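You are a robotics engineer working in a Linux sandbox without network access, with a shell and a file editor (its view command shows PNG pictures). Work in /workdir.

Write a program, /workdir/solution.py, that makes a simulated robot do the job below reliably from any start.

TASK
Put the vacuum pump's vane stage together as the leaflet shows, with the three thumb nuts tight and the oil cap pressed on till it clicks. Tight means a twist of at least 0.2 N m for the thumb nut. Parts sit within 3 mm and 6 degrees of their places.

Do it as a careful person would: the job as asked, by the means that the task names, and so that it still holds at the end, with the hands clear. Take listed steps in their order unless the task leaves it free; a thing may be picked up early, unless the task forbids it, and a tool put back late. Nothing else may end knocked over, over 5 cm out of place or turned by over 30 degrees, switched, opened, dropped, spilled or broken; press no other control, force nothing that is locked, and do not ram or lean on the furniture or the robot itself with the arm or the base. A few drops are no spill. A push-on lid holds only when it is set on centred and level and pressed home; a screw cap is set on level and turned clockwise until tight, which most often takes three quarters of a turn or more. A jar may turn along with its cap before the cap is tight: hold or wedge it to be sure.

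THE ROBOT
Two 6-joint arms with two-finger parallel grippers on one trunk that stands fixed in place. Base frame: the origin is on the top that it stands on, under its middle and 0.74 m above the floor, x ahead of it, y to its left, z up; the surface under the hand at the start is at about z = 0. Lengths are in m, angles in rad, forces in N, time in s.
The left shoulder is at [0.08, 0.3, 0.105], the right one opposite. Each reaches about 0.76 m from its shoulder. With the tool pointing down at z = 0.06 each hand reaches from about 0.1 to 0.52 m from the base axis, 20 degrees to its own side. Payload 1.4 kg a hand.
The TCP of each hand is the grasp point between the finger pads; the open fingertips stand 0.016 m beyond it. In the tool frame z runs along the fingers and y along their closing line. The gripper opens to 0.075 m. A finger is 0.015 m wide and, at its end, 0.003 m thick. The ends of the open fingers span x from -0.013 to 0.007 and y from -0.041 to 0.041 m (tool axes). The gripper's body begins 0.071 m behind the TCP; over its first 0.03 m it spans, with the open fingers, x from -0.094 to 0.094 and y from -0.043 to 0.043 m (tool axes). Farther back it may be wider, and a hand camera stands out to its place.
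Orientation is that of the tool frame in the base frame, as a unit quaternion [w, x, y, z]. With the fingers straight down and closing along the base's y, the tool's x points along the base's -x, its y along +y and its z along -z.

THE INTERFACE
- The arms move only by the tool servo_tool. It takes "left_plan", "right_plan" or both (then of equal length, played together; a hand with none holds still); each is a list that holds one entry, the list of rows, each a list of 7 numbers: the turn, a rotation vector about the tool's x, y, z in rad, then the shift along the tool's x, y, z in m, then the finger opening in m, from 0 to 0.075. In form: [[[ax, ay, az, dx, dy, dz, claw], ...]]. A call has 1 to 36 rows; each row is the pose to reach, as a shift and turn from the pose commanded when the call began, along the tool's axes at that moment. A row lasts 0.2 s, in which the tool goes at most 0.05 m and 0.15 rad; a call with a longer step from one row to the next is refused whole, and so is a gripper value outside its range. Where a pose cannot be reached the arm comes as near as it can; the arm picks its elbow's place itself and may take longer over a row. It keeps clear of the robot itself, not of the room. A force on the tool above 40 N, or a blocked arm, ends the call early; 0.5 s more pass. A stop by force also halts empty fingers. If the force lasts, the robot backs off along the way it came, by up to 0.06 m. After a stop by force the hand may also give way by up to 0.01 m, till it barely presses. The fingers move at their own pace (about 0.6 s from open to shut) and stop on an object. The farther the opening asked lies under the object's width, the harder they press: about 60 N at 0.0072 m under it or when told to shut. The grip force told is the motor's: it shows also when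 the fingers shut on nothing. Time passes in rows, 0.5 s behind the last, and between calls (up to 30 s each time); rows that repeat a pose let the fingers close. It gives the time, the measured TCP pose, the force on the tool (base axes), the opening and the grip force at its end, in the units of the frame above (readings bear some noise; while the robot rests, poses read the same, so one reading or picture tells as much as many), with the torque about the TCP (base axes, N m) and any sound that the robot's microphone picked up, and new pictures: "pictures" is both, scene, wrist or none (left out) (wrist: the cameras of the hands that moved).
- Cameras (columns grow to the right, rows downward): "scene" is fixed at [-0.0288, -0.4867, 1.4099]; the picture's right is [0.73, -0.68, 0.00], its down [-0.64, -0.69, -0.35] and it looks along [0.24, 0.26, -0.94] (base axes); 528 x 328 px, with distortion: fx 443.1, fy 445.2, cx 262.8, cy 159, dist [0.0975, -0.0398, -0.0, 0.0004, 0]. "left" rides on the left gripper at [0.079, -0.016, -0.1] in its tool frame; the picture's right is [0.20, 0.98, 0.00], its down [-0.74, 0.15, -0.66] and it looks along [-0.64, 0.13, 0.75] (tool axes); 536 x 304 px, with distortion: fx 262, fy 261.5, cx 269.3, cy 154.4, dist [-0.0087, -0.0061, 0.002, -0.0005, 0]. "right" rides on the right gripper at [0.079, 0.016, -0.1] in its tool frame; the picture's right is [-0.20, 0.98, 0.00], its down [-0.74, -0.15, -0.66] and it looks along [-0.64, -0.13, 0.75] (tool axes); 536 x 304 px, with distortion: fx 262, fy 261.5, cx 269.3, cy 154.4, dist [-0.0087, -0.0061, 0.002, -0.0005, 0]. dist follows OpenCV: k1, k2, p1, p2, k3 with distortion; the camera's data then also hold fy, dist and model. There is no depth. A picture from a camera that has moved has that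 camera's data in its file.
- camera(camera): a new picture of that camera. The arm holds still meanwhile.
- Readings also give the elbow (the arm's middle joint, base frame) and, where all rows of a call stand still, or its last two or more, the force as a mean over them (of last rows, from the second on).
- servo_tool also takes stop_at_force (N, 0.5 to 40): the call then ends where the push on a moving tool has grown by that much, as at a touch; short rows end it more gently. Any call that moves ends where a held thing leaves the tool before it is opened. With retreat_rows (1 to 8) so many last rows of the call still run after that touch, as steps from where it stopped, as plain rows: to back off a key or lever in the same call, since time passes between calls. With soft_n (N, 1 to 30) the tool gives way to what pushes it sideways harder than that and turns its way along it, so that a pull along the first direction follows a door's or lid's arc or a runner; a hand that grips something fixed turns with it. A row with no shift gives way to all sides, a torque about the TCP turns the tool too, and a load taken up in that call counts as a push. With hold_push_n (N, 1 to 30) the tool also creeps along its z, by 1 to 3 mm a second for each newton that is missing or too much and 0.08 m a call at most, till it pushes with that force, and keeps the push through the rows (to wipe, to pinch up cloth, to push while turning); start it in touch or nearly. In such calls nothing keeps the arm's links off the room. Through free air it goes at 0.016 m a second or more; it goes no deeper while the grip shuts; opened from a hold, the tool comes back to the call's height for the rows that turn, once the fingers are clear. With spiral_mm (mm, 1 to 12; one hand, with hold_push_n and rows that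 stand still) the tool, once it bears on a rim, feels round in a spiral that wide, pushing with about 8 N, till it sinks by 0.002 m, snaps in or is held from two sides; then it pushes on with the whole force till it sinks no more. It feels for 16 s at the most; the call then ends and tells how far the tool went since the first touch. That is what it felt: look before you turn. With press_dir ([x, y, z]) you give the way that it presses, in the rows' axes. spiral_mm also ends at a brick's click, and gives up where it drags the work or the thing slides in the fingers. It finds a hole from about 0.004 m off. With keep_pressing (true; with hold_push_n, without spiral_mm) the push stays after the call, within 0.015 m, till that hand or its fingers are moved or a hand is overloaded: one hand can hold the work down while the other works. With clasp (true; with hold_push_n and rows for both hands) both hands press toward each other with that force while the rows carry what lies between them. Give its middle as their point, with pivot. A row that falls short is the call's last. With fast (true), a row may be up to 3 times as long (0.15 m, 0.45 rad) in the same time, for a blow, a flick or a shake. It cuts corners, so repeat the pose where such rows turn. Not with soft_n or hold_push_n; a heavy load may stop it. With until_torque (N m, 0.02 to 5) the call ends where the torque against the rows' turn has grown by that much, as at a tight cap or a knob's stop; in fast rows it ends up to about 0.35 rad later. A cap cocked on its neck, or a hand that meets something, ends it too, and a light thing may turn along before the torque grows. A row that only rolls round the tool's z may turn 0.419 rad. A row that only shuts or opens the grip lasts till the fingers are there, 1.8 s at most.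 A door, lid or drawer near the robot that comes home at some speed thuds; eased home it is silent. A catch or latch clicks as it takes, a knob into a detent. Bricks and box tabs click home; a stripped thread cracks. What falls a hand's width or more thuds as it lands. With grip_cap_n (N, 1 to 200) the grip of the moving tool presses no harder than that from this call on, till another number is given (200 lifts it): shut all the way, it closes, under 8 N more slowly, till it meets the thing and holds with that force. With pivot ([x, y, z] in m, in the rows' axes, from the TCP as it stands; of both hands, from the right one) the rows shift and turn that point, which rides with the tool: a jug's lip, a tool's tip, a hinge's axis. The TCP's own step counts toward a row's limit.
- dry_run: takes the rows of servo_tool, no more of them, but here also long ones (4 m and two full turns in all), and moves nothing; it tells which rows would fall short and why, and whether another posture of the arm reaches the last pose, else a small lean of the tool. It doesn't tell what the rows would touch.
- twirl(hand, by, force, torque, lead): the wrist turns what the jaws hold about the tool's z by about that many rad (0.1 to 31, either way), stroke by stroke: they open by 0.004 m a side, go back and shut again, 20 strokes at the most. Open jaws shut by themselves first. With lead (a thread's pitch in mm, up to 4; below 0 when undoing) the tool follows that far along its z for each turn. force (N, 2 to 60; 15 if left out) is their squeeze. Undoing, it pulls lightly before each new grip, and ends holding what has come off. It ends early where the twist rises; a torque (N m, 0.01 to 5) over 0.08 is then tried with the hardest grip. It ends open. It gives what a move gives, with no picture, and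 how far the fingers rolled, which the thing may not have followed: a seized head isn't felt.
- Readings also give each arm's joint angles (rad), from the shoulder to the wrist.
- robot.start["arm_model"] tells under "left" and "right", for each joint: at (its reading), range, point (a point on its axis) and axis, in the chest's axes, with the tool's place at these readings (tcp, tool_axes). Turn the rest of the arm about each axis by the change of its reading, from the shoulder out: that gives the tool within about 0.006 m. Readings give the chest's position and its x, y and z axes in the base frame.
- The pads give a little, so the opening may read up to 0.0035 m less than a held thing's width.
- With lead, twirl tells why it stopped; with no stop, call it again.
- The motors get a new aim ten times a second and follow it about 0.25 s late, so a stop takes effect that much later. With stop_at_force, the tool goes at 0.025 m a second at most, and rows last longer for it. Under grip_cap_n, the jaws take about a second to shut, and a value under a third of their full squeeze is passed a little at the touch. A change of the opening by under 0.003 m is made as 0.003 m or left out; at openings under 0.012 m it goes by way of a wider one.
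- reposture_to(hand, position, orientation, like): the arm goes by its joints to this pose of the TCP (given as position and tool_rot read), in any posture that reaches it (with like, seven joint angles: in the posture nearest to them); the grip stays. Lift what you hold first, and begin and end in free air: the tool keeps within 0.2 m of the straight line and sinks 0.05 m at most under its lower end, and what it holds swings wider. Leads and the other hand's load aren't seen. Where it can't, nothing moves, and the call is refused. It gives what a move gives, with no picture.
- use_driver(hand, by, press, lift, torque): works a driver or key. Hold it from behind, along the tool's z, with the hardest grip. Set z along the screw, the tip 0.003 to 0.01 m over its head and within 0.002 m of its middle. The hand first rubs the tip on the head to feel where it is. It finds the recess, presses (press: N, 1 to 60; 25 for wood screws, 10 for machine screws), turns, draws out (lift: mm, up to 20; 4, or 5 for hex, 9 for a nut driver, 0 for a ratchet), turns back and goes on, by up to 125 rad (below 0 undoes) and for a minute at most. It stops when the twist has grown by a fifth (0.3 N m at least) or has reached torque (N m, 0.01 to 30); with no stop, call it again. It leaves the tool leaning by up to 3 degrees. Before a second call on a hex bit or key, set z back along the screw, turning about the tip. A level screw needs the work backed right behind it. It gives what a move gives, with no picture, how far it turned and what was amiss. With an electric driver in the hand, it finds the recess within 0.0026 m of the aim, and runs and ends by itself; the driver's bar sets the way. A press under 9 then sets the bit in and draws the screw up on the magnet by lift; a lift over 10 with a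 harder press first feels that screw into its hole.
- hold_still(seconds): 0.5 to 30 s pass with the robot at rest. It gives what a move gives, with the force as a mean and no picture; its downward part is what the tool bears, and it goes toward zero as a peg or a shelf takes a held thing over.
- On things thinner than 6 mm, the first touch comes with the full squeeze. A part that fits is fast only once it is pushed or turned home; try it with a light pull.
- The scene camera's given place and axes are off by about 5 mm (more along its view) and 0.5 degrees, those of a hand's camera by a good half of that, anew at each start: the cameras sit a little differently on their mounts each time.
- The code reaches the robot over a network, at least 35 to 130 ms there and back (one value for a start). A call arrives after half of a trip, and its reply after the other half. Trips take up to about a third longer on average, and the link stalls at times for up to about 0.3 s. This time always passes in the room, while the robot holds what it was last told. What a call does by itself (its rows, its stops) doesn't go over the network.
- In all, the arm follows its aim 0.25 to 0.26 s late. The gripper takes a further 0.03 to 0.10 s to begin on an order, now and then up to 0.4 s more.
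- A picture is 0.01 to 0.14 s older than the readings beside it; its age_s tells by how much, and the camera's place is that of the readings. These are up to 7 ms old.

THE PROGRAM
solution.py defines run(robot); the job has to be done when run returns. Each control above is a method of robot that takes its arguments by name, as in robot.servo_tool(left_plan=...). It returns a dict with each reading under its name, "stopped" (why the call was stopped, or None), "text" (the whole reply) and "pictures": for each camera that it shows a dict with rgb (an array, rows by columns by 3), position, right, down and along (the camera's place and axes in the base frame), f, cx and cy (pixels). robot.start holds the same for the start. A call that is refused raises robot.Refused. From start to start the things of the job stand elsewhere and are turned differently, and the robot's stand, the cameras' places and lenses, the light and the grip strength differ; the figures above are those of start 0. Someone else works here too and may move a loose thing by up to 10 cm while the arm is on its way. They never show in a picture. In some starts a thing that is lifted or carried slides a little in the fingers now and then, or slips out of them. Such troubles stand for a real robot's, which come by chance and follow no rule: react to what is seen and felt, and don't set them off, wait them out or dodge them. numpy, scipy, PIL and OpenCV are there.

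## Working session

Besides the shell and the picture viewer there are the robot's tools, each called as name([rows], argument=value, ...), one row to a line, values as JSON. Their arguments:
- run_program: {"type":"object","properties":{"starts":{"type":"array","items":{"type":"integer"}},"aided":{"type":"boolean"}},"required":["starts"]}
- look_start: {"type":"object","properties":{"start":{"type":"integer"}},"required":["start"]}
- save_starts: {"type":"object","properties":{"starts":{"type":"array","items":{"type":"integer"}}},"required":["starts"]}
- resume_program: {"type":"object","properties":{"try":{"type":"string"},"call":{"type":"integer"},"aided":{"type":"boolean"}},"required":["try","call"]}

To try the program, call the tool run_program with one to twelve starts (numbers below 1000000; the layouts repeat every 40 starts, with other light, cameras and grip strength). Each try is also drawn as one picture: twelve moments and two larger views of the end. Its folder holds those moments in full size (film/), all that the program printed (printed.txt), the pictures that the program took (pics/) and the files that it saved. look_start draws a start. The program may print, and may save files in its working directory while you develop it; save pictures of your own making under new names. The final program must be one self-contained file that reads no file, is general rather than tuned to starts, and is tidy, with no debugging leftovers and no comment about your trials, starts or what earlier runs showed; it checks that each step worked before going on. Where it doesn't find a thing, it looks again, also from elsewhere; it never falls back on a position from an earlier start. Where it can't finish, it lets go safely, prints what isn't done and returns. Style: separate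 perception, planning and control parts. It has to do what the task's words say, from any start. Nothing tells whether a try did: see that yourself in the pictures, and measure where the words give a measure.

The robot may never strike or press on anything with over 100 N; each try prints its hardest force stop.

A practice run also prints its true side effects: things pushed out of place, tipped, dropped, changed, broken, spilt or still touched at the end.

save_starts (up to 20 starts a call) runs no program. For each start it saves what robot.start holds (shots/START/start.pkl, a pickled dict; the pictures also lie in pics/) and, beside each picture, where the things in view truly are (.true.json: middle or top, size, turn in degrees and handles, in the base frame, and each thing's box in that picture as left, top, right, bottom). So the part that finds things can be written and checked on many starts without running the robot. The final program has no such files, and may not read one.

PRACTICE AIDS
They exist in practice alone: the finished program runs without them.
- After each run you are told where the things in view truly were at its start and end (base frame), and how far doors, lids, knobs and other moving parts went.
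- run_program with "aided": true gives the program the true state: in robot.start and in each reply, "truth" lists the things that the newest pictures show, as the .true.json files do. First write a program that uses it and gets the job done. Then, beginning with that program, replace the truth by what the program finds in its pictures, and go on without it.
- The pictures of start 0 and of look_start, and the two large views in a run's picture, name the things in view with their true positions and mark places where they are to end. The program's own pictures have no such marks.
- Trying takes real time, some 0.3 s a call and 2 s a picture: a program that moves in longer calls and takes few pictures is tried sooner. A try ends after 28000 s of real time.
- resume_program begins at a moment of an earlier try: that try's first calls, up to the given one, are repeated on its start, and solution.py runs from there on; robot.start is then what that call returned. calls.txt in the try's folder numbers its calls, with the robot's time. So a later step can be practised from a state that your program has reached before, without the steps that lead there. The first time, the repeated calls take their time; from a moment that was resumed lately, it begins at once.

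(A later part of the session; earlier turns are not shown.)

```bash
cd /workdir; cat src/70_job.py
```

```text
# ======================================================================================
# The job
# ======================================================================================

PARTS = {PIN: 2, ROTOR: 1, RING: 1, VANE: 4, COVER: 1, NUT: 3, CAP: 1}
ON_THE_TABLE = {PUMP: 1, LEAFLET: 1, RING: 1, COVER: 1, VANE_RACK: 1, PIN_RACK: 1, ROTOR: 1, NUT: 3, CAP: 1}
PUSH_FIT = 27.0  # N, enough for the tightest dowel or cap
TIGHT = 0.2  # N m, the least twist of a nut
HOME = 0.002  # how far from its place a part may seem to be


class Job:
    def __init__(self, robot):
        self.world = World()
        self.planner = Planner(self.world)
        self.lookout = Lookout(self.world, self.planner)
        self.arms = {name: Arm(robot, self.world, hand) for name, hand in self.world.hands.items()}
        self.to_do = dict(PARTS)

    # ---- the steps of the leaflet

    def seats(self):
        def at(x, y, z):
            return shift(x * MM, y * MM, z * MM)
        pump, = self.world.all(PUMP)
        for x, y in DOWELS:
            yield Seat(PIN, pump, at(x, y, -12), mouth=12, push=PUSH_FIT)
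        yield Seat(ROTOR, pump, at(*SHAFT, 0), mouth=24.5)
        yield Seat(RING, pump, at(0, 0, 0), mouth=STUD_MM, release=14)
        for quarter in spin(Z, np.arange(4) * np.pi / 2):
            yield Seat(VANE, self.world.all(ROTOR)[0], quarter @ at(18.5, 0, 0), mouth=STAGE_MM, release=13)
        yield Seat(COVER, pump, at(0, 0, STAGE_MM), mouth=STUD_MM - STAGE_MM)
        for x, y in STUDS:
            yield Seat(NUT, pump, at(x, y, STAGE_MM + COVER_MM), mouth=14.5, release=7.5)
        yield Seat(CAP, self.world.all(COVER)[0], at(0, 0, 23.2), mouth=8, push=PUSH_FIT)

    def assemble(self):
        self.survey()
        for seat in self.seats():
            self.complete(seat)

    def complete(self, seat):
        failed = set()
        thing = self.persist(seat, lambda: self.fill(seat, failed))
        if seat.kind is NUT:
            self.persist(seat, lambda: self.screw_down(thing, seat))
        self.to_do[seat.kind] -= 1

    def persist(self, seat, step):
        """Repeats a step till it has worked, and backs off after each failure."""
        for attempt in range(8):
            try:
                if attempt:
                    self.back_off(seat)
                return step()
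            except Trouble as trouble:
                print(f"{seat.kind.name}: {trouble}")
                trace("TROUBLE", trouble)
        raise Trouble(f"gave up on the {seat.kind.name}")

    def fill(self, seat, failed):
        """Brings a part home in its seat, by way of a free place on the table if one grip won't do."""
        self.search(PARTS)
        if not self.options(seat, failed):
            self.set_down(*self.pick(self.planner.spare_seat(self.loose(seat)[0], seat), set()), seat)
            failed.clear()
        arm, thing = self.pick(seat, failed)
        self.present(arm, seat)
        self.insert(arm, seat)
        self.release(arm, seat)
        self.check(arm, thing, seat)
        thing.fitted = True
        return thing

    def back_off(self, seat):
        """Gets the hands clear of the work, and puts down what they hold."""
        for arm in self.arms.values():
            if not is_parked(arm.hand):
                if arm.hand.held is None and arm.is_gripping():
                    arm.open_by(0.007)
                for _ in range(2):
                    with contextlib.suppress(Trouble):
                        arm.rise(APPROACH, learn=False)
                if arm.hand.held is not None:
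                    self.set_down(arm, arm.hand.held, seat)

    def finish(self):
        """Lets go, takes both hands away, and tells what is left undone."""
        for arm in self.arms.values():
            with contextlib.suppress(Trouble):
                if arm.hand.held is not None:
                    self.back_off(None)
                if not is_parked(arm.hand):
                    self.travel(arm, PARKED)
        undone = ", ".join(f"{count} x {kind.name}" for kind, count in self.to_do.items() if count)
        print(f"Not done: {undone}." if undone else "The vane stage is together, the nuts are tight and the cap is on.")

    # ---- getting about

    def travel(self, arm, goal, opening=None, look=False):
        path = self.planner.route(arm.hand, goal, max(arm.hand.gap, opening or 0))
        if opening is not None:
            arm.opening = opening
        arm.follow(path, look=look)

    def use(self, hand):
        """The arm of a hand, once the other arm is out of its way."""
        for arm in self.arms.values():
            if arm.hand is not hand and not is_parked(arm.hand):
                self.travel(arm, PARKED)
        return self.arms[hand.name]

    def close_in(self, arm, frame, grip, tolerance):
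        """Brings the tool to a pose in a frame, checking by sight."""
        for _ in range(7):
            miss = untwist(inverse(arm.hand.pose()) @ frame.pose() @ grip)
            trace("at grip", miss[:3] / DEG, miss[3:] / MM)
            if norm(miss[3:]) < tolerance:
                return
            tool = frame.pose() @ grip
            arm.nudge(tool, tool[:3, 3], spread(1.5, 1.5, 1, 1), look=True)
        if norm(miss[3:]) > tolerance + 0.0025:
            raise Trouble("the fingers do not get to it")

    # ---- finding things

    def survey(self):
        for arm in self.arms.values():
            arm.follow(between([arm.hand.q, self.planner.raised(arm.hand, arm.hand.q, 0.1), PARKED]), look=True)
        self.search(ON_THE_TABLE)

    def search(self, wanted):
        """Looks the table over, view by view, till so many things of each kind are known."""
        def missing():
            return [kind for kind, count in wanted.items() if len(self.world.all(kind)) < count]
        unseen = {kind: 1.0 for kind in missing()}
        for view in range(26):
            kinds = [kind for kind in missing() if kind is not LEAFLET or view < 8]
            if not kinds:
                return
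            likely = self.lookout.expectation(self.world.lost_near)
            hand, posture = self.lookout.next_view(kinds, [likely * unseen[kind] for kind in kinds])
            self.travel(self.use(hand), posture, 0.0, look=True)
            for kind, shown in zip(kinds, self.lookout.coverage(hand, hand.q[None], kinds)):
                unseen[kind] = unseen[kind] * (1 - 0.8 * shown[0])
                while kind in missing() and self.world.discover(hand, kind):
                    pass
        raise Trouble("found no " + ", no ".join(kind.name for kind in kinds))

    def inspect(self, arm, thing, unlike=(), distance=0.2):
        """Takes a good look at a thing. Tells whether it is there; None if that doesn't show."""
        point = apply(thing.pose(), thing.shape.middle[None])[0]
        tool = self.planner.viewpoint(arm.hand, point, distance + 0.6 * thing.shape.radius, unlike)
        if tool is None:
            return None
        self.travel(arm, arm.hand.joints_for(tool), 0.075, look=True)
        return thing.seen

    def get_bearings(self, arm, thing, q):
        """Looks at a thing from a safe distance till the hand knows its way to a posture close to it."""
        hand, eyes = arm.hand, []
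        while len(eyes) < 3 and hand.doubt(q, thing) > 4.5 * MM:
            trace("doubt", thing.name, hand.doubt(q, thing) / MM)
            self.inspect(arm, thing, eyes, 0.2 if eyes else 0.23)
            eyes.append(hand.camera.pose()[:3, 3])

    # ---- picking up

    def loose(self, seat):
        """The parts that may go to a seat: the one that is amiss in it, else all that are not fitted."""
        things = [thing for thing in self.world.all(seat.kind) if not thing.fitted]
        return [thing for thing in things if thing.parent is seat.parent is not None] or things

    def options(self, seat, failed):
        return [option for option in self.planner.grips(self.loose(seat), seat)[:60] if option not in failed]

    def choose(self, seat, failed):
        """The best of the grips not yet tried that the robot lets the arm take: (arm, thing, grip index)."""
        for thing, hand, k in self.options(seat, failed):
            tool = thing.pose() @ thing.kind.grips[k]
            way_down = hand.joints_for(np.array([shift(0, 0, z) @ tool for z in (APPROACH, 0.015, 0)]))
            if self.planner.elbow_room(hand, way_down, 0.03).min() > 0.04 or self.use(hand).can_follow(
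                    np.r_[self.planner.route(hand, way_down[0], 0.03), way_down]):
                return self.use(hand), thing, k
            failed.add((thing, hand, k))
        raise Trouble("no grip on it is left to try")

    def reach_for(self, seat, failed):
        """Brings open fingers over a thing for the seat, following it if it has been moved."""
        for _ in range(8):
            arm, thing, k = self.choose(seat, failed)
            hand, before, grip = arm.hand, thing.pose(), thing.kind.grips[k]
            trace("grip", thing.name, hand.name, "yaw", round(yaw_of(before @ grip @ DOWN) / DEG), "pitch", round(np.arcsin(-grip[2, 0]) / DEG), thing.kind.widths[k])
            if seat.parent is not None:
                over_seat = hand.joints_for(seat.pose(seat.entry) @ thing.kind.turns @ grip)
                self.get_bearings(arm, seat.parent, over_seat[ease(over_seat).argmax()])
            self.get_bearings(arm, thing, hand.joints_for(before @ grip))
            if norm(thing.pose()[:3, 3] - before[:3, 3]) > 0.008:
                continue
            self.travel(arm, hand.joints_for(shift(0, 0, APPROACH) @ thing.pose() @ grip),
                        min(thing.kind.widths[k] + 0.016, 0.075), look=True)
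            if not thing.seen and not self.inspect(arm, thing):
                trace("MOVED", thing.name)
                self.world.lose(thing)
                self.search(PARTS)
            elif norm(thing.pose()[:3, 3] - before[:3, 3]) < 0.008 and norm(hand.pose()[:3, 3] - before[:3, 3]) < 0.1:
                return arm, thing, k
        raise Trouble("it is not where it seemed to be")

    def pick(self, seat, failed):
        arm, thing, k = self.reach_for(seat, failed)
        hand, grip = arm.hand, thing.kind.grips[k]
        failed.add((thing, hand, k))
        self.close_in(arm, thing, grip, 1.6 * MM)
        arm.shut_on(thing.kind.widths[k])
        self.world.grasp(hand, thing, grip)
        arm.rise(APPROACH, look=True)
        trace("in hand", (untwist(thing.local @ grip) / np.repeat([DEG, MM], 3)))
        return arm, thing

    # ---- putting in

    def carry(self, arm, seat, height, fine=False, **options):
        """Moves the held thing straight to a height over its seat. Returns how it lies to the seat."""
        thing, goal = arm.hand.held, seat.pose(height)
        if thing.kind.round:
            goal = goal @ spin(Z, yaw_of(inverse(goal) @ thing.pose()))
        if fine:
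            turn = min(1.5, 0.035 / thing.shape.radius)
            arm.nudge(goal @ inverse(thing.local), thing.pose()[:3, 3], spread(turn, turn, 0.7, 1.5), look=True)
        else:
            arm.move(goal @ inverse(thing.local), look=True, **options)
        return self.report(thing, seat, f"at {height / MM:.0f}")

    def present(self, arm, seat):
        hand = arm.hand
        turn = self.planner.best_turn(hand, seat)
        if turn is None:
            raise Trouble("its place is out of reach")
        seat.local = seat.local @ turn
        self.travel(arm, hand.joints_for(seat.pose(seat.entry) @ inverse(hand.held.local)), look=True)
        self.report(hand.held, seat, "presented")

    def line_up(self, arm, seat):
        """Brings the held thing just over the mouth of its seat."""
        offset = seat.offset(arm.hand.held)
        for _ in range(5):
            if offset[5] < seat.mouth + MM:
                arm.rise(seat.mouth + 0.006 - offset[5])
            offset = self.carry(arm, seat, seat.mouth + (0.004 if norm(offset[3:5]) < 0.006 else 0.01), fine=True)
            if norm(offset[3:5]) < 0.8 * MM and abs(offset[2]) * arm.hand.held.shape.radius < 0.6 * MM:
                return

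    def insert(self, arm, seat):
        """Lowers the held thing through the mouth of its seat, by sight and then by feel."""
        thing, arm.clicked = arm.hand.held, False
        for _ in range(4):
            self.line_up(arm, seat)
            offset = self.carry(arm, seat, max(seat.mouth - 0.007, seat.release - 0.002), learn=False)
            if offset[5] > seat.mouth - 0.004:
                arm.feel_in(8, 0.004)
                offset = self.report(thing, seat, "spiral")
            if offset[5] < seat.mouth - 0.004:
                break
            self.world.touch(thing, seat.pose(seat.mouth)[2, 3])
        else:
            raise Trouble("it does not go in")
        if offset[5] > seat.release + 0.003:
            offset = self.carry(arm, seat, seat.release, learn=False)
        if seat.push or offset[5] > seat.release + 0.003:
            arm.press(seat.push or 12)
            offset = self.report(thing, seat, "pressed")
        if offset[5] > seat.release + 0.004:
            raise Trouble("it sticks on the way in")

    def release(self, arm, seat):
        """Lets go, and looks where the thing has come to rest. All but a nut slide on down."""
        thing, rest = arm.hand.held, seat.release * (1 if seat.kind is NUT else 0.25)
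        self.world.release(arm.hand, seat.parent, seat.local @ shift(0, 0, rest), spread(1, 1, 0.6, 1 + seat.release / MM / 3))
        arm.open_by(0.007)
        arm.rise(APPROACH, look=True)
        self.report(thing, seat, f"left {thing.seen}")

    def set_down(self, arm, thing, seat):
        """Stands the held thing on a free place of the table, for another grip."""
        spare = self.planner.spare_seat(thing, seat)
        self.present(arm, spare)
        self.line_up(arm, spare)
        self.carry(arm, spare, -0.002, learn=False)
        T = thing.pose()
        self.world.release(arm.hand, None, shift(*T[:2, 3], 0) @ spin(Z, yaw_of(T)), spread(0.05, 3, 2, 0.2))
        arm.open_by(0.012)
        arm.rise(APPROACH, look=True)

    def check(self, arm, thing, seat):
        """Makes sure that a thing is in its seat, and presses it home if it stands proud."""
        hand = arm.hand
        if thing.kind is VANE and not thing.seen:  # once home, it shows only as a brown patch in its slot
            thing.put(seat.parent, seat.local, spread(1, 1, 0.6, 0.5))
            thing.seen = self.world.shows_colour(VANE, inverse(hand.camera.pose()) @ thing.pose())
        if not (thing.seen or self.inspect(arm, thing) or self.inspect(arm, thing, [hand.camera.pose()[:3, 3]])):
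            self.world.lose(thing)
            raise Trouble("it is not in its place")
        offset = seat.offset(thing)
        if norm(offset[3:5]) > 1.5 * HOME or norm(offset[:3]) > 5 * DEG:
            raise Trouble("it sits askew")
        if thing.kind is CAP and not arm.clicked:
            self.tamp(arm, thing, seat)
            if not arm.clicked:
                raise Trouble("it has not clicked")
        elif thing.kind is not NUT and offset[5] > HOME and self.tamp(arm, thing, seat) > HOME:
            raise Trouble("it does not go home")

    def tamp(self, arm, thing, seat):
        """Presses on a thing with the shut fingertips. Returns the height over the seat at which they feel it."""
        hand = arm.hand
        tips = self.planner.fingertips_on(hand, thing)
        self.travel(arm, hand.joints_for(shift(0, 0, APPROACH) @ thing.pose() @ tips), 0.0, look=True)
        self.close_in(arm, thing, shift(0, 0, 0.004) @ tips, 1.5 * MM)
        arm.move(seat.pose() @ tips, learn=False)
        arm.press(seat.push or 10)
        height = (hand.pose() - seat.pose() @ tips)[2, 3]
        trace("tamped", height / MM)
        thing.put(seat.parent, seat.local @ shift(0, 0, max(height, 0.0)), spread(1, 1, 0.6, 1))
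        arm.rise(APPROACH, look=True)
        return height

    # ---- the nuts

    def screw_down(self, nut, seat):
        """Turns a nut clockwise, stroke by stroke, till it is down and tight. Where the fingers slip
        before the twist that is aimed at, a little less will do."""
        hand, grips = self.planner.stroke(nut, seat)
        arm, wanted = self.use(hand), 2.1 * TIGHT
        self.get_bearings(arm, seat.parent, hand.joints_for(seat.pose() @ grips[0]))
        self.travel(arm, hand.joints_for(seat.pose(APPROACH) @ grips[0]), NUT_OPENING, look=True)
        for _ in range(600 // len(grips) + 3):
            self.close_in(arm, seat, grips[0], 2.5 * MM)
            arm.shut_on(NUT.widths[0])
            path = np.r_[[hand.q], hand.joints_for(seat.pose() @ grips[1:])]
            twist_held = arm.wring(path, wanted)
            arm.rest(NUT_OPENING, rows=3)
            self.world.belief.loosen(nut.slot, spread(0, 0, 0, 0.7))
            arm.follow(np.r_[[hand.q], path[norm(path - hand.q).argmin():0:-1], [hand.joints_for(seat.pose() @ grips[0])]], look=True)
            if self.report(nut, seat, f"stroke {twist_held:.2f}")[5] < HOME and twist_held >= wanted:
                arm.rise(APPROACH)
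                return
            if twist_held > 1.5 * TIGHT:
                wanted = max(1.5 * TIGHT, 0.95 * min(wanted, twist_held))
        raise Trouble("it does not come tight")

    def report(self, thing, seat, what):
        e = seat.offset(thing)
        trace(what, (e[:3] / DEG).round(1), (e[3:] / MM).round(1))
        return e


def run(robot):
    job = Job(robot)
    try:
        job.assemble()
    except (Trouble, robot.Refused) as trouble:
        print(trouble)
    job.finish()
```

```bash
cd /workdir; cat src/00_head.py src/10_geometry.py src/25_kinds.py src/35_world.py
```

```text
"""Assembles the vane stage of a vacuum pump with two soft arms and their hand cameras.

The file has six parts: geometry and kinematics, the shapes of the things, perception,
planning, control, and the job itself. Lengths are in m unless a name says mm.
"""
import contextlib
import itertools

import cv2
import numpy as np
from scipy.spatial import ConvexHull
from scipy.spatial.transform import Rotation

MM = 1e-3
DEG = np.pi / 180
X, Y, Z = np.eye(3)


class Trouble(Exception):
    """A step did not work out."""
# ======================================================================================
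# Geometry and kinematics
# ======================================================================================

def norm(v):
    return np.linalg.norm(v, axis=-1)


def unit(v):
    return v / np.maximum(norm(v), 1e-12)[..., None]


def skew(v):
    return np.array([[0, -v[2], v[1]], [v[2], 0, -v[0]], [-v[1], v[0], 0]])


def pose(rotation=np.eye(3), position=(0, 0, 0)):
    T = np.eye(4)
    T[:3, :3], T[:3, 3] = rotation, position
    return T


def shift(*position):
    return pose(position=np.ravel(position))


def spin(axis, angles):
    """The turn (or turns) about an axis through the origin, as 4 x 4 matrices."""
    K = np.zeros((4, 4))
    K[:3, :3] = skew(axis)
    a = np.asarray(angles, float)[..., None, None]
    return np.eye(4) + np.sin(a) * K + (1 - np.cos(a)) * (K @ K)


def twist(d):
    """The pose made of a rotation vector d[:3] and a shift d[3:]."""
    return pose(cv2.Rodrigues(np.array(d[:3], float))[0], d[3:])


def untwist(T):
    return np.r_[Rotation.from_matrix(T[:3, :3]).as_rotvec(), T[:3, 3]]


def inverse(T):
    return pose(T[:3, :3].T, -T[:3, :3].T @ T[:3, 3])


def apply(T, points):
    return points @ np.swapaxes(T[..., :3, :3], -1, -2) + T[..., None, :3, 3]


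def adjoint(T):
    """Carries a small twist from the frame T to the frame that T is given in."""
    A = np.zeros((6, 6))
    A[:3, :3] = A[3:, 3:] = T[:3, :3]
    A[3:, :3] = skew(T[:3, 3]) @ T[:3, :3]
    return A


def angle_between(a, b):
    return np.arccos(np.clip(np.sum(unit(a) * unit(b), axis=-1), -1, 1))


def yaw_of(T):
    return np.arctan2(T[1, 0] - T[0, 1], T[0, 0] + T[1, 1])


DOWN = pose(np.diag([-1.0, 1, -1]))
JOINT_LOW = np.array([-2.583, -1.536, 0.035, -1.536, 0.035, -2.059])
JOINT_HIGH = np.array([3.019, 2.059, 3.054, 1.536, 3.107, 2.059])


class Chain:
    """The nominal kinematics of one arm. Joint vectors and poses may come in stacks."""

    def __init__(self, side):
        self.side = side
        self.base = np.array([0.06, 0.3 * side, 0.105])
        self.points = self.base + np.array([[0, 0, 0], [0.02, 0, 0], [0.02, 0, 0.264], [-0.04, 0, 0.509],
                                            [-0.04, 0, 0.583], [-0.04, 0, 0.583]])
        self.axes = np.array([-side * Z, Y, Y, Y, -side * X, Y])
        self.rest = pose(np.c_[X, side * Z, -side * Y], self.points[5] + [0.044, -0.1663 * side, 0])

    def links(self, q):
        """The tool's pose, and a point on each joint's axis with its direction."""
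        T, points, axes = np.broadcast_to(np.eye(4), q.shape[:-1] + (4, 4)), [], []
        for j, (point, axis) in enumerate(zip(self.points, self.axes)):
            points.append(T[..., :3, :3] @ point + T[..., :3, 3])
            axes.append(T[..., :3, :3] @ axis)
            step = spin(axis, q[..., j])
            step[..., :3, 3] = point - step[..., :3, :3] @ point
            T = T @ step
        return T @ self.rest, np.stack(points, -2), np.stack(axes, -2)

    def tool(self, q):
        return self.links(q)[0]

    def jacobian(self, q, point):
        """Rows: the turn of the tool and the shift of a point that rides with it."""
        _, points, axes = self.links(q)
        return np.r_[axes.T, np.cross(axes, point - points).T]

    def lever(self, q, point):
        """The lever that a weight at a point of the tool has on each joint."""
        T, points, axes = self.links(q)
        return (np.cross(apply(T, np.array([point])) - points, -Z) * axes).sum(-1)

    def joints(self, T):
        """The joint angles for a tool pose; NaN where the arm is too short."""
        x, z = T[..., :3, 0], T[..., :3, 2]
        wrist = T[..., :3, 3] - 0.1663 * z - 0.044 * x - self.base
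        azimuth = np.arctan2(wrist[..., 1], wrist[..., 0])
        out = np.stack([np.cos(azimuth), np.sin(azimuth), 0 * azimuth], -1)
        lean = np.arctan2((z * out).sum(-1), z[..., 2]) % (2 * np.pi)
        swing = np.arccos(np.clip(-self.side * (z * np.cross(Z, out)).sum(-1), -1, 1))
        a = (wrist * out).sum(-1) - 0.02 - 0.074 * np.sin(lean)
        b = wrist[..., 2] - 0.074 * np.cos(lean)
        upper, lower = 0.264, np.hypot(0.06, 0.245)
        cosine = (a * a + b * b - upper ** 2 - lower ** 2) / (2 * upper * lower)
        bend = np.arccos(np.where(abs(cosine) < 1, cosine, np.nan))
        shoulder = np.arctan2(a, b) - np.arctan2(lower * np.sin(bend), upper + lower * np.cos(bend))
        elbow = bend + np.arctan2(0.06, 0.245)
        unrolled = np.cos(lean)[..., None] * out - np.sin(lean)[..., None] * Z
        roll = np.arctan2((x * np.cross(z, unrolled)).sum(-1), (x * unrolled).sum(-1))
        return np.stack([-self.side * azimuth, shoulder, elbow, lean - shoulder - elbow, swing,
                         -self.side * roll], -1)


def joint_margin(q):
    """How far the joints are from the ends of their ranges; -1 for no solution."""
    return np.nan_to_num(np.minimum(q - JOINT_LOW, JOINT_HIGH - q).min(-1), nan=-1.0)
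ALL_ROUND = np.arange(0, 360, 15)
PITCHES = (-20, -10, 0, 10, 20, 30, 40, 50)


def pinches(yaws, width, floor, top, at=(0, 0), cost=0.0, pitches=PITCHES, wall=False):
    """Ways to pinch a thing from above between two heights: (tool pose in the thing, width, cost).
    The fingers close level, across the yaw, and may lean about their closing line. On a curved
    wall the middle of the pads, which widen backward, goes to the given spot."""
    found = []
    for yaw, pitch in itertools.product(np.asarray(yaws) * DEG, np.asarray(pitches) * DEG):
        beyond = ((top - floor) / 2 - FINGER_FRONT * abs(np.sin(pitch))) / np.cos(pitch)
        aside = wall * (top - floor) / 2 * np.tan(40 * DEG - pitch)
        tool = (shift(np.array([*at, (top + floor) / 2]) * MM) @ spin(Z, yaw) @ shift(-aside * MM, 0, 0)
                @ spin(Y, -pitch) @ DOWN @ shift(0, 0, (beyond - FINGER[0, 0]) * MM))
        found.append((tool, width * MM, cost + 2 * (pitch - 10 * DEG) ** 2))
    return found


def any_colour(r, g, b):
    return r >= 0


def brass(r, g, b):
    return (g > 1.12 * b) & (r > g) & (g > 0.7 * r)


def red(r, g, b):
    return r > 1.3 * g


def brown(r, g, b):
    return r > 1.13 * g


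def grey(r, g, b):
    return r < 1.1 * g


class Kind:
    """A kind of thing: its shape, the turns about its axis that change nothing, its grips, its weight
    in kg, the places on top where to press it, and what a find must show: a share of its outline,
    and a colour at some spots."""

    def __init__(self, name, shape, turns=(0,), grips=(), weight=0.0, crowns=((0, 0),), proof=0.7,
                 colour=any_colour, spots=None):
        self.name, self.shape, self.weight, self.proof, self.colour = name, shape, weight, proof, colour
        self.spots = shape.middle[None] if spots is None else np.array(spots) * MM
        self.turns = spin(Z, np.asarray(turns) * DEG)
        self.round = len(turns) > 4
        self.height = shape.corners[:, 2].max()
        self.crowns = np.array([(x * MM, y * MM, self.height) for x, y in crowns])
        self.standing = shift(0, 0, max(0.0, -shape.corners[:, 2].min()))
        self.grips, self.widths, self.costs = (np.array([grip[k] for grip in grips]) for k in range(3))


LEAFLET = Kind("leaflet", leaflet_shape(), proof=0.92)
PUMP = Kind("pump base", pump_shape(), proof=0.75)
PIN_RACK = Kind("pin rack", rack_shape(15, 38, 14.8, 60), (0, 180), proof=0.82, colour=grey,
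                spots=[(0, y, 20) for y in range(-30, 31, 10)])
VANE_RACK = Kind("vane rack", rack_shape(16, 74, 12.5, 94), (0, 180), proof=0.74, colour=brown,
                 spots=np.add(VANE_PLACES, (0, 0, 20)))
PIN = Kind("dowel pin", pin_shape(), ALL_ROUND, pinches(ALL_ROUND, 8, 19, 34))
ROTOR = Kind("rotor", rotor_shape(), (0, 90, 180, 270),
             pinches([a for a in ALL_ROUND if 20 < a % 90 < 70], 52, 10, 28), 0.3, [(11, 11), (-11, -11)])
RING = Kind("stator ring", ring_shape(), weight=0.5, crowns=[(30, 17), (0, 34), (-34, 0), (0, -34), (30, -17)], grips=[
    grip for a in (30, 90, 150, 165, 180, 195, 210, 270, 330)
    for grip in pinches((a - 90, a + 90), 11, 15, 28, 32.9 * np.array([np.cos(a * DEG), np.sin(a * DEG)]), wall=True)])
VANE = Kind("vane", vane_shape(), (0, 180), pinches((0, 180), 5.6, 17, 27) + pinches((90, 270), 15.4, 17, 27, cost=1.5),
            colour=brown, spots=[(0, 0, 27)])
COVER = Kind("end cover", cover_shape(), (0, 120, 240), pinches(ALL_ROUND, 27.5, 11, 23), 0.13)
NUT = Kind("thumb nut", nut_shape(), ALL_ROUND, pinches(ALL_ROUND, 26, 9, 22), colour=brass)
CAP = Kind("oil cap", cap_shape(), ALL_ROUND, pinches(ALL_ROUND, 22, 4, 16), colour=red)
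NUT_SWEEPS = [np.array([grip[0] for grip in pinches(np.arange(720, 0, -5), 26, 9, 22, pitches=[pitch])])
              for pitch in (15, 25, 5, 35)]
NUT_OPENING = 0.042
FINGERTIPS = np.array([grip[0] for grip in pinches(ALL_ROUND, 0, 0, 0, pitches=(0, 10, 20, 30))])
CONTENTS = {PIN_RACK: (PIN, PIN_PLACES), VANE_RACK: (VANE, VANE_PLACES)}
class Thing(Frame):
    """A thing of the job. Its parent is the hand that holds it, the thing it sits in, or None."""

    def __init__(self, belief, kind, parent, local, sigma):
        super().__init__(belief, parent, local, sigma)
        self.kind, self.shape, self.name = kind, kind.shape, kind.name
        self.seen = None  # in the newest picture: True, False (missing) or None (out of sight)
        self.fitted = False

    def jolt(self):
        """The covariance of what a push or a slide may do to the pose between two pictures."""
        if isinstance(self.parent, Hand):
            from_pads = adjoint(inverse(self.local) @ shift(0, 0, 0.008))
            return from_pads @ np.diag(np.square([0.01, 0.07, 0.02, 1.5 * MM, 0.15 * MM, 2 * MM])) @ from_pads.T
        if self.parent is None and len(self.kind.grips):
            return np.diag(seen_from(self.pose(), spread(0.1, 4, 2.5, 0.1)) ** 2)
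        return np.diag(spread(1, 2, 1, 1) ** 2)


class World:
    """Both hands and all things found so far."""

    def __init__(self):
        self.belief = Belief()
        self.hands = {name: Hand(self.belief, name) for name in ("left", "right")}
        self.things, self.picture, self.lost_near = [], None, None

    def add(self, kind, local, sigma, parent=None):
        self.things.append(Thing(self.belief, kind, parent, local, sigma))
        return self.things[-1]

    def all(self, kind):
        return [thing for thing in self.things if thing.kind is kind]

    def grasp(self, hand, thing, grip):
        """Notes that the pads have squared the thing up and centred it between them."""
        closing, point = grip[:3, 1], grip[:3, 3]
        thing.put(hand, inverse(hand.pose()) @ thing.pose(), spread(1.2, 3, 0.7 + 20 * thing.shape.radius, 0.5))
        rows = np.array([np.r_[np.cross(point, closing), closing] / (0.15 * MM),
                         np.r_[np.cross(Z, closing), 0, 0, 0] / (0.3 * DEG)])
        self.belief.update(hand, thing, inverse(grip), rows.T @ rows)
        hand.held, hand.held_gap = thing, hand.gap

    def release(self, hand, parent, local, sigma):
        hand.held.put(parent, local, sigma)
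        hand.held = None

    def lose(self, thing):
        """Forgets a thing that is no longer where it was, but for where to begin looking."""
        self.things.remove(thing)
        self.lost_near = thing.pose()[:3, 3] * [1, 1, 0]
        if isinstance(thing.parent, Hand):
            thing.parent.held = None

    def touch(self, thing, height):
        """Notes that a held thing stands on something at a height. A picture tells its distance poorly,
        so the estimate gives way along the line of sight."""
        T = thing.pose()
        ray = unit(T[:3, 3] - thing.parent.camera.pose()[:3, 3])
        slide = np.clip((height - T[2, 3]) / ray[2], -0.005, 0.005)
        thing.local = thing.local @ shift(T[:3, :3].T @ ray * slide * 0.7)

    def blockers(self, hand, thing=None):
        """What may hide the thing from the hand's camera, with the poses in that camera."""
        into = inverse(hand.camera.pose())
        found = [(hand.fingers(), inverse(hand.camera.local))]
        for other in self.things:
            if other is not thing:
                if thing is not None:
                    a, b = (apply(into @ t.pose(), t.shape.middle[None])[0] for t in (thing, other))
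                    if angle_between(a, b) > 1.3 * (thing.shape.radius / norm(a) + other.shape.radius / norm(b)):
                        continue
                found.append((other.shape, into @ other.pose()))
        return found

    def look(self, hand, data):
        """Brings the estimates in line with a new picture from the hand's camera."""
        self.picture = Picture(data, covered_rows=48)
        if hand.held is None and hand.gap > 0.014 and hand.finger_looks < 8:
            self.sight_fingers(hand)
        eye = hand.camera.pose()[:3, 3]
        for thing in sorted(self.things, key=lambda t: norm(t.pose()[:3, 3] - eye) / min(t.shape.radius, 0.1)):
            thing.seen = self.sight(hand, thing, overview=eye[2] > 0.33)

    def sight_fingers(self, hand):
        T, J = self.belief.relation(hand.camera, hand)
        fit = fit_shape(self.picture, hand.fingers(), T, 2 * J @ self.belief.cov @ J.T)
        if fit and fit.support > 0.6:
            self.belief.update(hand.camera, hand, fit.T, 0.3 * fit.information, 0.3 * fit.pull)
            hand.finger_looks += 1

    def sight(self, hand, thing, overview):
        """Fits a known thing to the newest picture. Tells whether it is there; None if that doesn't show."""
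        T, J = self.belief.relation(hand.camera, thing)
        cov = J @ self.belief.cov @ J.T
        doubt = np.sqrt(np.trace(cov[3:, 3:]))
        if overview:
            if thing.parent is not None or norm(T[:3, 3]) > 0.65 or doubt > 1.5 * thing.shape.radius:
                return None
        elif thing.kind is LEAFLET or norm(T[:3, 3]) > 0.22 + 3 * thing.shape.radius:
            return None
        blockers, jolt = self.blockers(hand, thing), thing.jolt()
        fit = fit_shape(self.picture, thing.shape, T, 2 * cov + 0.05 * jolt, blockers)
        if fit is None or fit.length < 30 + min(1.2 * thing.shape.radius / MM, 150):
            return None
        if fit.support < 0.7:
            moved = fit_shape(self.picture, thing.shape, T, 2 * cov + jolt, blockers)
            if moved and moved.support > fit.support + 0.05 + 6 / fit.length:
                fit = moved
        trace("sight", hand, thing, fit, T, cov)
        if fit.support < (0.7 if doubt > 0.01 else 0.45):
            return False
        if fit.surprise(T, cov) > 25:
            if not len(thing.kind.grips):
                self.belief.loosen(hand.slot[12:], 2 * hand.SLACK)
            elif fit.support < 0.6 or fit.surprise(T, cov + 4 * jolt) > 25:
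                return None
            else:
                size = next(s for s in (0.03, 0.1, 0.3, 1, 4) if s == 4 or fit.surprise(T, cov + s * jolt) < 10)
                self.belief.cov[np.ix_(thing.slot, thing.slot)] += size * jolt
        trust = 0.2 if overview else 1.0
        self.belief.update(hand.camera, thing, fit.T, trust * fit.information, trust * fit.pull)
        return True

    def shows_colour(self, kind, T):
        """Whether the newest picture has the colour of a kind where it should, at the pose T in the camera."""
        return kind.colour(*self.picture.colours(apply(T, kind.spots))).all()

    def discover(self, hand, kind):
        """Adds a thing of the kind if the newest picture shows one on the table that isn't known yet."""
        camera, shape = hand.camera.pose(), kind.shape
        blockers, fits = self.blockers(hand), []
        for T in self.candidates(camera, kind):
            prior = inverse(camera) @ T
            ray = np.r_[0, 0, 0, unit(inverse(prior)[:3, 3])] * 0.012
            cov = np.diag(seen_from(T, spread(2.5, 3, 2 + 10 * shape.radius, 0.1)) ** 2) + np.outer(ray, ray)
            fit = fit_shape(self.picture, shape, prior, cov, blockers)
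            fits += [(fit, T)] * (fit is not None)
        fits.sort(key=lambda f: -f[0].support)
        for k, (fit, T) in enumerate(fits):
            beaten = any(norm(better[:3, 3] - T[:3, 3]) < min(shape.radius, 0.04) for _, better in fits[:k])
            if not beaten and self.is_convincing(kind, fit) and not self.may_be_known(hand, kind, fit):
                return self.admit(hand, kind, fit, T)
        return None

    def admit(self, hand, kind, fit, T):
        thing = self.add(kind, T, seen_from(T, spread(0.05, 0.1 if kind.round else 20, 50, 0.2)))
        self.belief.update(hand.camera, thing, fit.T, 0.2 * fit.information, 0.2 * fit.pull)
        thing.seen = True
        trace("found", kind.name, fit.support, fit.length, thing.pose()[:2, 3] / MM, yaw_of(thing.pose()) / DEG)
        if kind in CONTENTS:
            content, places = CONTENTS[kind]
            for place in places:
                self.add(content, shift(np.array(place) * MM), spread(0.7, 1, 0.4, 0.2), thing)
        return thing

    def candidates(self, camera, kind):
        """Rough poses on the table at which the newest picture may show a thing of the kind."""
        if kind is LEAFLET:
            places = np.mgrid[0.3:0.75:0.008, -0.7:0.7:0.008, 0:1].reshape(3, -1).T
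            return scan(self.picture, camera, kind.shape, kind.standing, places, np.arange(-0.6, 0.6, 0.03), 8)
        places = np.mgrid[-0.05:0.72:0.004, -0.85:0.85:0.004, 0:1].reshape(3, -1).T
        middles = apply(inverse(camera), places + apply(kind.standing, kind.shape.middle[None]))
        tinted = kind.colour(*self.picture.colours(middles)) if len(kind.spots) == 1 else True
        places = places[(room_in_view(middles) > 0.005) & (norm(middles) < 0.62) & tinted]
        for thing in self.things:
            places = places[thing.shape.distance(apply(inverse(thing.pose()), places + 3 * MM * Z)) > 4 * MM]
        yaws = np.zeros(1) if kind.round else np.arange(0, 2 * np.pi / len(kind.turns), 4.5 * MM / kind.shape.radius)
        return scan(self.picture, camera, kind.shape, kind.standing, places, yaws, 8) if len(places) else []

    def is_convincing(self, kind, fit):
        if fit.support < kind.proof or not self.shows_colour(kind, fit.T):
            return False
        if kind is LEAFLET:
            return fit.length > 200 and np.linalg.eigvalsh(fit.information[3:5, 3:5]).min() > (2 * MM) ** -2
        return (np.mean(room_in_view(apply(fit.T, kind.shape.corners)) > -0.008) > 0.85
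                and fit.length > 0.8 * Outline(self.picture, kind.shape, fit.T).length)

    def may_be_known(self, hand, kind, fit):
        for thing in self.all(kind):
            T, J = self.belief.relation(hand.camera, thing)
            if not thing.fitted and fit.surprise(T, J @ self.belief.cov @ J.T + np.diag(spread(5, 5, 4, 4) ** 2)) < 16:
                return True
        return False
```

```bash
cd /workdir; cat src/50_planning.py
```

```text
# ======================================================================================
# Planning: free space, routes, and the choice of arm and grip
# ======================================================================================

def stand_shape():
    """The camera mast and the feet of both arms."""
    s = Shape()
    s.cylinder(0, 0, 55, 0, 30)
    s.cylinder(0, 0, 28, 0, 700)
    for y in (-300, 300):
        s.cylinder(60, y, 44, 0, 60)
        s.cylinder(60, y, 58, 60, 150)
    return s.finish()


STAND = stand_shape()
PARKED = np.array([-0.8, -0.25, 1.55, 1.4, np.pi / 2, 0])
HAND_BULK = np.array([[0, 0, -0.03], [-0.04, 0, -0.09], [0.04, 0, -0.09]])
EASY_LOW = np.maximum(JOINT_LOW, [-2.3, -0.5, 0.55, -2, 0.5, -3])


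APPROACH = 0.03  # the height from which the fingers come down on a thing


class Seat:
    """A place for a thing, in the frame of the thing that takes it. Heights count from that place: the
    thing meets the first rim at mouth, and the fingers let go at release. push is in N."""

    def __init__(self, kind, parent, local, mouth=0.0, release=0.0, push=0.0):
        self.kind, self.parent, self.local, self.push = kind, parent, local, push
        self.mouth, self.release, self.entry = mouth * MM, release * MM, (mouth + 16) * MM

    def pose(self, height=0.0):
        return (np.eye(4) if self.parent is None else self.parent.pose()) @ self.local @ shift(0, 0, height)

    def offset(self, thing):
        """The twist from the seat to the thing, without the turn that a round thing doesn't show."""
        T = inverse(self.pose()) @ thing.pose()
        return untwist(T @ spin(Z, -yaw_of(T)) if thing.kind.round else T)


def ease(q):
    """Like joint_margin, but it also keeps the arm from folding onto itself or stretching straight."""
    return np.minimum(joint_margin(q), np.nan_to_num((q - EASY_LOW).min(-1), nan=-1.0))


def is_parked(hand):
    return abs(hand.q - PARKED).max() < 0.1


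def between(waypoints, step=0.03):
    """Joint vectors along straight lines through the waypoints, the first one included."""
    parts = [np.asarray(waypoints[:1])]
    for a, b in zip(waypoints, waypoints[1:]):
        parts.append(np.linspace(a, b, int(abs((b - a) * [1, 1, 1, 0.7, 0.6, 0.4]).max() / step) + 2)[1:])
    return np.concatenate(parts)


class Planner:
    def __init__(self, world):
        self.world, self.random = world, np.random.default_rng(0)

    @staticmethod
    def link_spheres(points):
        """Spheres along the upper arm, the forearm and the wrist."""
        centres = [points[..., a, :] + t * (points[..., a + 1, :] - points[..., a, :])
                   for a, ts in ((1, (0.25, 0.5, 0.75, 1)), (2, (0.25, 0.5, 0.75, 1)), (3, (1,))) for t in ts]
        return np.stack(centres, -2), np.full(len(centres), 0.045)

    def spheres(self, hand, q, gap, ignore):
        """For a stack of joint vectors: centres and radii of the hand with its load, and of the links."""
        T, points, _ = hand.chain.links(q + hand.error(q))
        spheres = hand_spheres(gap)
        if hand.held is not None and hand.held is not ignore:
            skin = apply(hand.held.local, np.r_[hand.held.shape.corners, hand.held.shape.points[::8]])
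            spheres = np.r_[spheres, np.c_[skin, np.zeros(len(skin))]]
        return apply(T, spheres[:, :3]), spheres[:, 3], *self.link_spheres(points)

    def elbow_room(self, hand, q, gap, ignore=None):
        """The least distance of the hand from its own upper arm, and of both from the stand."""
        own, radii, links, _ = self.spheres(hand, q, gap, ignore)
        return np.minimum.reduce([(norm(own[:, :, None] - links[:, None, :3]) - radii[:, None] - 0.03).min((1, 2)),
                                  (STAND.distance(own) - radii).min(1), STAND.solids[1].distance(links).min(1) - 0.045])

    def clearance(self, hand, q, gap, ignore=None, alone=False):
        """The least distance of the arm and its load from the table, the things and the other arm."""
        own, radii, links, link_radii = self.spheres(hand, q, gap, ignore)
        centres, radii = np.concatenate([own, links[:, 3:]], 1), np.r_[radii, link_radii[3:]]
        least = (centres[..., 2] - radii).min(1)
        for other in () if alone else set(self.world.hands.values()) - {hand}:
            T_other, points, _ = other.chain.links(other.q)
            bulk = np.r_[self.link_spheres(points)[0], apply(T_other, HAND_BULK)]
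            least = np.minimum(least, (norm(centres[:, :, None] - bulk) - radii[:, None] - 0.075).min((1, 2)))
        for thing in self.world.things:
            if thing is not hand.held and thing is not ignore:
                local = apply(inverse(thing.pose()), centres)
                near = norm(local - thing.shape.middle) - radii < thing.shape.radius + 0.03
                if near.any():
                    distance = np.ones(near.shape)
                    distance[near] = thing.shape.distance(local[near])
                    least = np.minimum(least, (distance - radii).min(1))
        return least

    @staticmethod
    def raised(hand, q, height):
        """The joints with the tool lifted by shoulder and elbow alone."""
        q = q.copy()
        for _ in range(4):
            J = hand.chain.jacobian(q, hand.chain.tool(q)[:3, 3])[3:, 1:3]
            q[1:3] += np.linalg.solve(J.T @ J + 1e-3 * np.eye(2), J.T @ Z * height / 4)
        return np.clip(q, EASY_LOW + 0.03, JOINT_HIGH - 0.03)

    def is_free(self, hand, path, gap, care):
        """Whether the path keeps its distance from all else, or near its ends no less than there."""
        tcp = hand.chain.tool(path)[:, :3, 3]
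        leeway = [0.2 * care * np.maximum(norm(tcp - tcp[k]) - 0.03, 0) - 0.002 / care for k in (0, -1)]
        for measure, wanted in ((self.elbow_room, 0.03), (self.clearance, 0.014)):
            room = measure(hand, path, gap)
            if (room < np.minimum(care * wanted, np.minimum(room[0] + leeway[0], room[-1] + leeway[1]))).any():
                return False
        return True

    def route(self, hand, goal, gap):
        """A free path of joint vectors from where the arm is to the goal."""
        ways = [[self.raised(hand, hand.q + share * (goal - hand.q), h) for h in (0.03, 0.06, 0.1, 0.15)] for share in (0, 0.5, 1)]
        detours = [[]] + [[via] for via in ways[0] + ways[1] + ways[2]] + [[a, b] for a in ways[0] + ways[1] for b in ways[2]]
        detours.sort(key=lambda vias: len(between([hand.q, *vias, goal])))
        for _ in range(60):
            via = self.raised(hand, (hand.q + goal) / 2 + self.random.normal(0, [0.4, 0.4, 0.3, 0.4, 0.2, 0.6]), 0.12)
            detours.append([ways[0][1]] * self.random.integers(2) + [via] + [ways[2][1]] * self.random.integers(2))
        for care, vias in itertools.product((1.0, 0.5), detours):
            path = between([hand.q, *vias, goal])
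            if self.is_free(hand, path, gap, care):
                return path
        raise Trouble("there is no free way for the arm")

    def cost(self, hand, tools, rises, gap, ignore, least=0.0008):
        """How awkward each tool pose is, if the tool also has to reach the rises straight above it."""
        flat = tools.reshape(-1, 4, 4)
        _, first, back = np.unique(flat.reshape(len(flat), -1).round(5) + 0.0, axis=0, return_index=True, return_inverse=True)
        q = np.array([hand.joints_for(shift(0, 0, rise) @ flat[first]) for rise in rises])
        margin = ease(q).min(0)
        cost, usable = np.full(len(first), np.inf), margin > 0.07
        if usable.any():
            room = self.clearance(hand, q[0][usable], gap, ignore, alone=True)
            elbow_room = self.elbow_room(hand, q[0][usable], gap, ignore)
            cost[usable] = np.where((room > least) & (elbow_room > least - 0.015),
                                    30 * np.maximum(0.25 - margin[usable], 0) ** 2 + 2000 * np.maximum(0.04 - elbow_room, 0) ** 2
                                    + 0.004 / (np.clip(room, 0, 0.012) + 0.001), np.inf)
        return cost[back.ravel()].reshape(tools.shape[:-2])

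    def pick_costs(self, hand, thing, T):
        kind, cost = thing.kind, thing.kind.costs.copy()
        for width in np.unique(kind.widths):
            same = kind.widths == width
            cost[same] += self.cost(hand, T @ kind.grips[same], (0, APPROACH), width + 0.01, thing)
        return cost

    def place_costs(self, hand, thing, seat):
        """For each grip, the cost of the best of the thing's turns in the seat."""
        kind, cost = thing.kind, np.zeros(len(thing.kind.grips))
        for width in np.unique(kind.widths):
            same = kind.widths == width
            tools = seat.pose(seat.release) @ kind.turns[:, None] @ kind.grips[same]
            cost[same] = self.cost(hand, tools, (0, seat.entry - seat.release), width + 0.005, thing).min(0)
        return cost

    def grips(self, things, seat):
        """The ways to carry one of the things to a seat in one grip, best first: (thing, hand, grip index)."""
        options = []
        for hand in self.world.hands.values():
            picking = np.array([self.pick_costs(hand, thing, thing.pose()) for thing in things])
            if np.isfinite(picking).any():
                cost = picking + self.place_costs(hand, things[0], seat)
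                options += [(cost[i, k], things[i], hand, k) for i, k in np.argwhere(np.isfinite(cost))]
        return [option[1:] for option in sorted(options, key=lambda option: option[0])]

    def spare_seat(self, thing, seat):
        """A free place on the table that the thing can be brought to, and from which it can go to its seat."""
        kind, hands = thing.kind, self.world.hands.values()
        places = np.mgrid[0.2:0.48:0.03, -0.5:0.51:0.03, 0:1].reshape(3, -1).T
        for shape, T in [(STAND, np.eye(4))] + [(t.shape, t.pose()) for t in self.world.things if t is not thing]:
            places = places[shape.distance(apply(inverse(T), places + 0.003 * Z)) > kind.shape.radius + 0.03]
        places = places[np.argsort(norm(places - thing.pose()[:3, 3]) + norm(places - (seat or thing).pose()[:3, 3]))]
        onward, options = [self.place_costs(hand, thing, seat) if seat else 0.0 for hand in hands], []
        for place in places[:60:2]:
            spare = Seat(kind, None, shift(place) @ spin(Z, self.random.uniform(0, 2 * np.pi)))
            cost = min((self.pick_costs(hand, thing, spare.pose()) + rest).min() for hand, rest in zip(hands, onward))
            options.append((cost, spare))
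        for cost, spare in sorted(options, key=lambda option: option[0]):
            held = isinstance(thing.parent, Hand)
            if np.isfinite(cost) and (self.best_turn(thing.parent, spare) is not None if held else self.grips([thing], spare)):
                return spare
        raise Trouble("there is no way to grip it")

    def fingertips_on(self, hand, thing):
        """The pose in the thing at which the shut fingertips touch the highest place of its top."""
        crown = thing.kind.crowns[apply(thing.pose(), thing.kind.crowns)[:, 2].argmax()]
        cost = self.cost(hand, thing.pose() @ shift(crown + 0.002 * Z) @ FINGERTIPS, (0, APPROACH), 0.0, thing, -0.002)
        if np.isinf(cost.min()):
            raise Trouble("the fingertips cannot get on top of it")
        return shift(crown) @ FINGERTIPS[(cost + abs(FINGERTIPS[:, 2, 0])).argmin()]

    def viewpoint(self, hand, point, distance, unlike=()):
        """A tool pose from which the camera sees a point well, and from another side than before."""
        tools = (spin(Z, ALL_ROUND * DEG)[:, None] @ spin(Y, -np.array(PITCHES) * DEG) @ DOWN).reshape(-1, 4, 4)
        ray = hand.camera.local[:3, :3] @ unit(np.array([0, -0.28, 1]))
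        tools[:, :3, 3] = point - tools[:, :3, :3] @ (hand.camera.local[:3, 3] + distance * ray)
        rays = tools[:, :3, :3] @ ray
        cost = self.cost(hand, tools, (0,), 0.075, None, 0.035) + 2 * angle_between(rays, -Z) ** 2
        cost += 0.1 * np.nan_to_num(abs(hand.joints_for(tools) - hand.q).max(1))
        for eye in unlike:
            cost += 3 * np.exp(-(angle_between(rays, point - eye) / 0.4) ** 2)
        return tools[cost.argmin()] if np.isfinite(cost.min()) else None

    def stroke(self, nut, seat):
        """A hand, and a long clockwise run of grips on a nut that it can sweep through, in the seat's frame."""
        options = []
        for grips, hand in itertools.product(NUT_SWEEPS, self.world.hands.values()):
            free = self.cost(hand, seat.pose() @ grips, (0, APPROACH), NUT_OPENING, nut, 0.003) < 2.5
            run = max(np.split(grips, np.flatnonzero(~free)), key=len)[1:]
            options.append((hand, run[max(0, len(run) - 36) // 2:][:36]))
        hand, run = max(options, key=lambda option: min(len(option[1]), 30) - is_parked(option[0]))
        if len(run) < 6:
            raise Trouble("the fingers have no room to turn it")
        return hand, run

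    def best_turn(self, hand, seat):
        """The turn in the seat that suits the hand that holds the thing; None if it is out of reach."""
        thing = hand.held
        tools = seat.pose(seat.release) @ thing.kind.turns @ inverse(thing.local)
        cost = self.cost(hand, tools, (0, seat.entry - seat.release), hand.gap + 0.005, thing, least=-0.002)
        return thing.kind.turns[cost.argmin()] if np.isfinite(cost.min()) else None


class Lookout:
    """Chooses from where to look for things: high postures in which the camera looks nearly straight down."""

    def __init__(self, world, planner):
        self.world, self.planner = world, planner
        cells = np.mgrid[0:0.7:0.025, -0.8:0.81:0.025, 0.02:0.03].reshape(3, -1).T
        reach = np.min([norm(cells - hand.chain.base) for hand in world.hands.values()], axis=0)
        self.cells = cells[(reach < 0.68) & (STAND.distance(cells) > 0.02)]
        hand = world.hands["left"]
        q = planner.random.uniform([-1.9, -0.4, 1.0, 0.9, 0.7, -1.95], [0.9, 0.4, 2.0, 1.45, 2.4, 1.95], (30000, 6))
        tool = hand.chain.tool(q)
        self.postures = q[(abs(tool[:, 2, 3] - 0.32) < 0.05) & (tool[:, 1, 3] > 0.02)
                          & ((tool @ hand.camera.local)[:, 2, 2] < -0.85)][:400]

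    def expectation(self, near=None):
        """How likely each cell is to hold a missing thing: close to where it was, or among the others."""
        known = [thing.pose()[:2, 3] for thing in self.world.things if thing.parent is None]
        middle = np.mean([(0.3, 0.0)] * 2 + known, axis=0)
        likely = np.exp(-0.5 * norm((self.cells[:, :2] - middle) / [0.3, 0.4]) ** 2)
        return likely if near is None else likely + 200 * np.exp(-0.5 * (norm(self.cells - near) / 0.08) ** 2)

    def coverage(self, hand, q, kinds):
        """For each kind, posture and cell: how well a thing that stands there would show, from 0 to 1."""
        cameras = hand.pose_at(q) @ hand.camera.local
        seen = (self.cells - cameras[:, None, :3, 3]) @ cameras[:, :3, :3]
        room, sharpness = room_in_view(seen), np.clip((0.66 - norm(seen)) / 0.16, 0, 1)
        return np.array([np.clip((room - min(kind.shape.radius, 0.07)) / 0.04 + 0.3, 0, 1) * sharpness for kind in kinds])

    def next_view(self, kinds, wanted):
        """The hand and posture that show most of the wanted cells for the least travel."""
        options = []
        for hand in self.world.hands.values():
            gain = np.einsum("kpc,kc->p", self.coverage(hand, self.postures, kinds), wanted)
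            gain *= np.minimum(self.planner.clearance(hand, self.postures, 0.0, alone=True),
                               self.planner.elbow_room(hand, self.postures, 0.0)) > 0.04
            gain /= 1 + 0.06 * abs(self.postures - hand.q).max(1) + 0.3 * is_parked(hand)
            options.append((gain.max(), hand, self.postures[gain.argmax()]))
        return max(options, key=lambda option: option[0])[1:]
```

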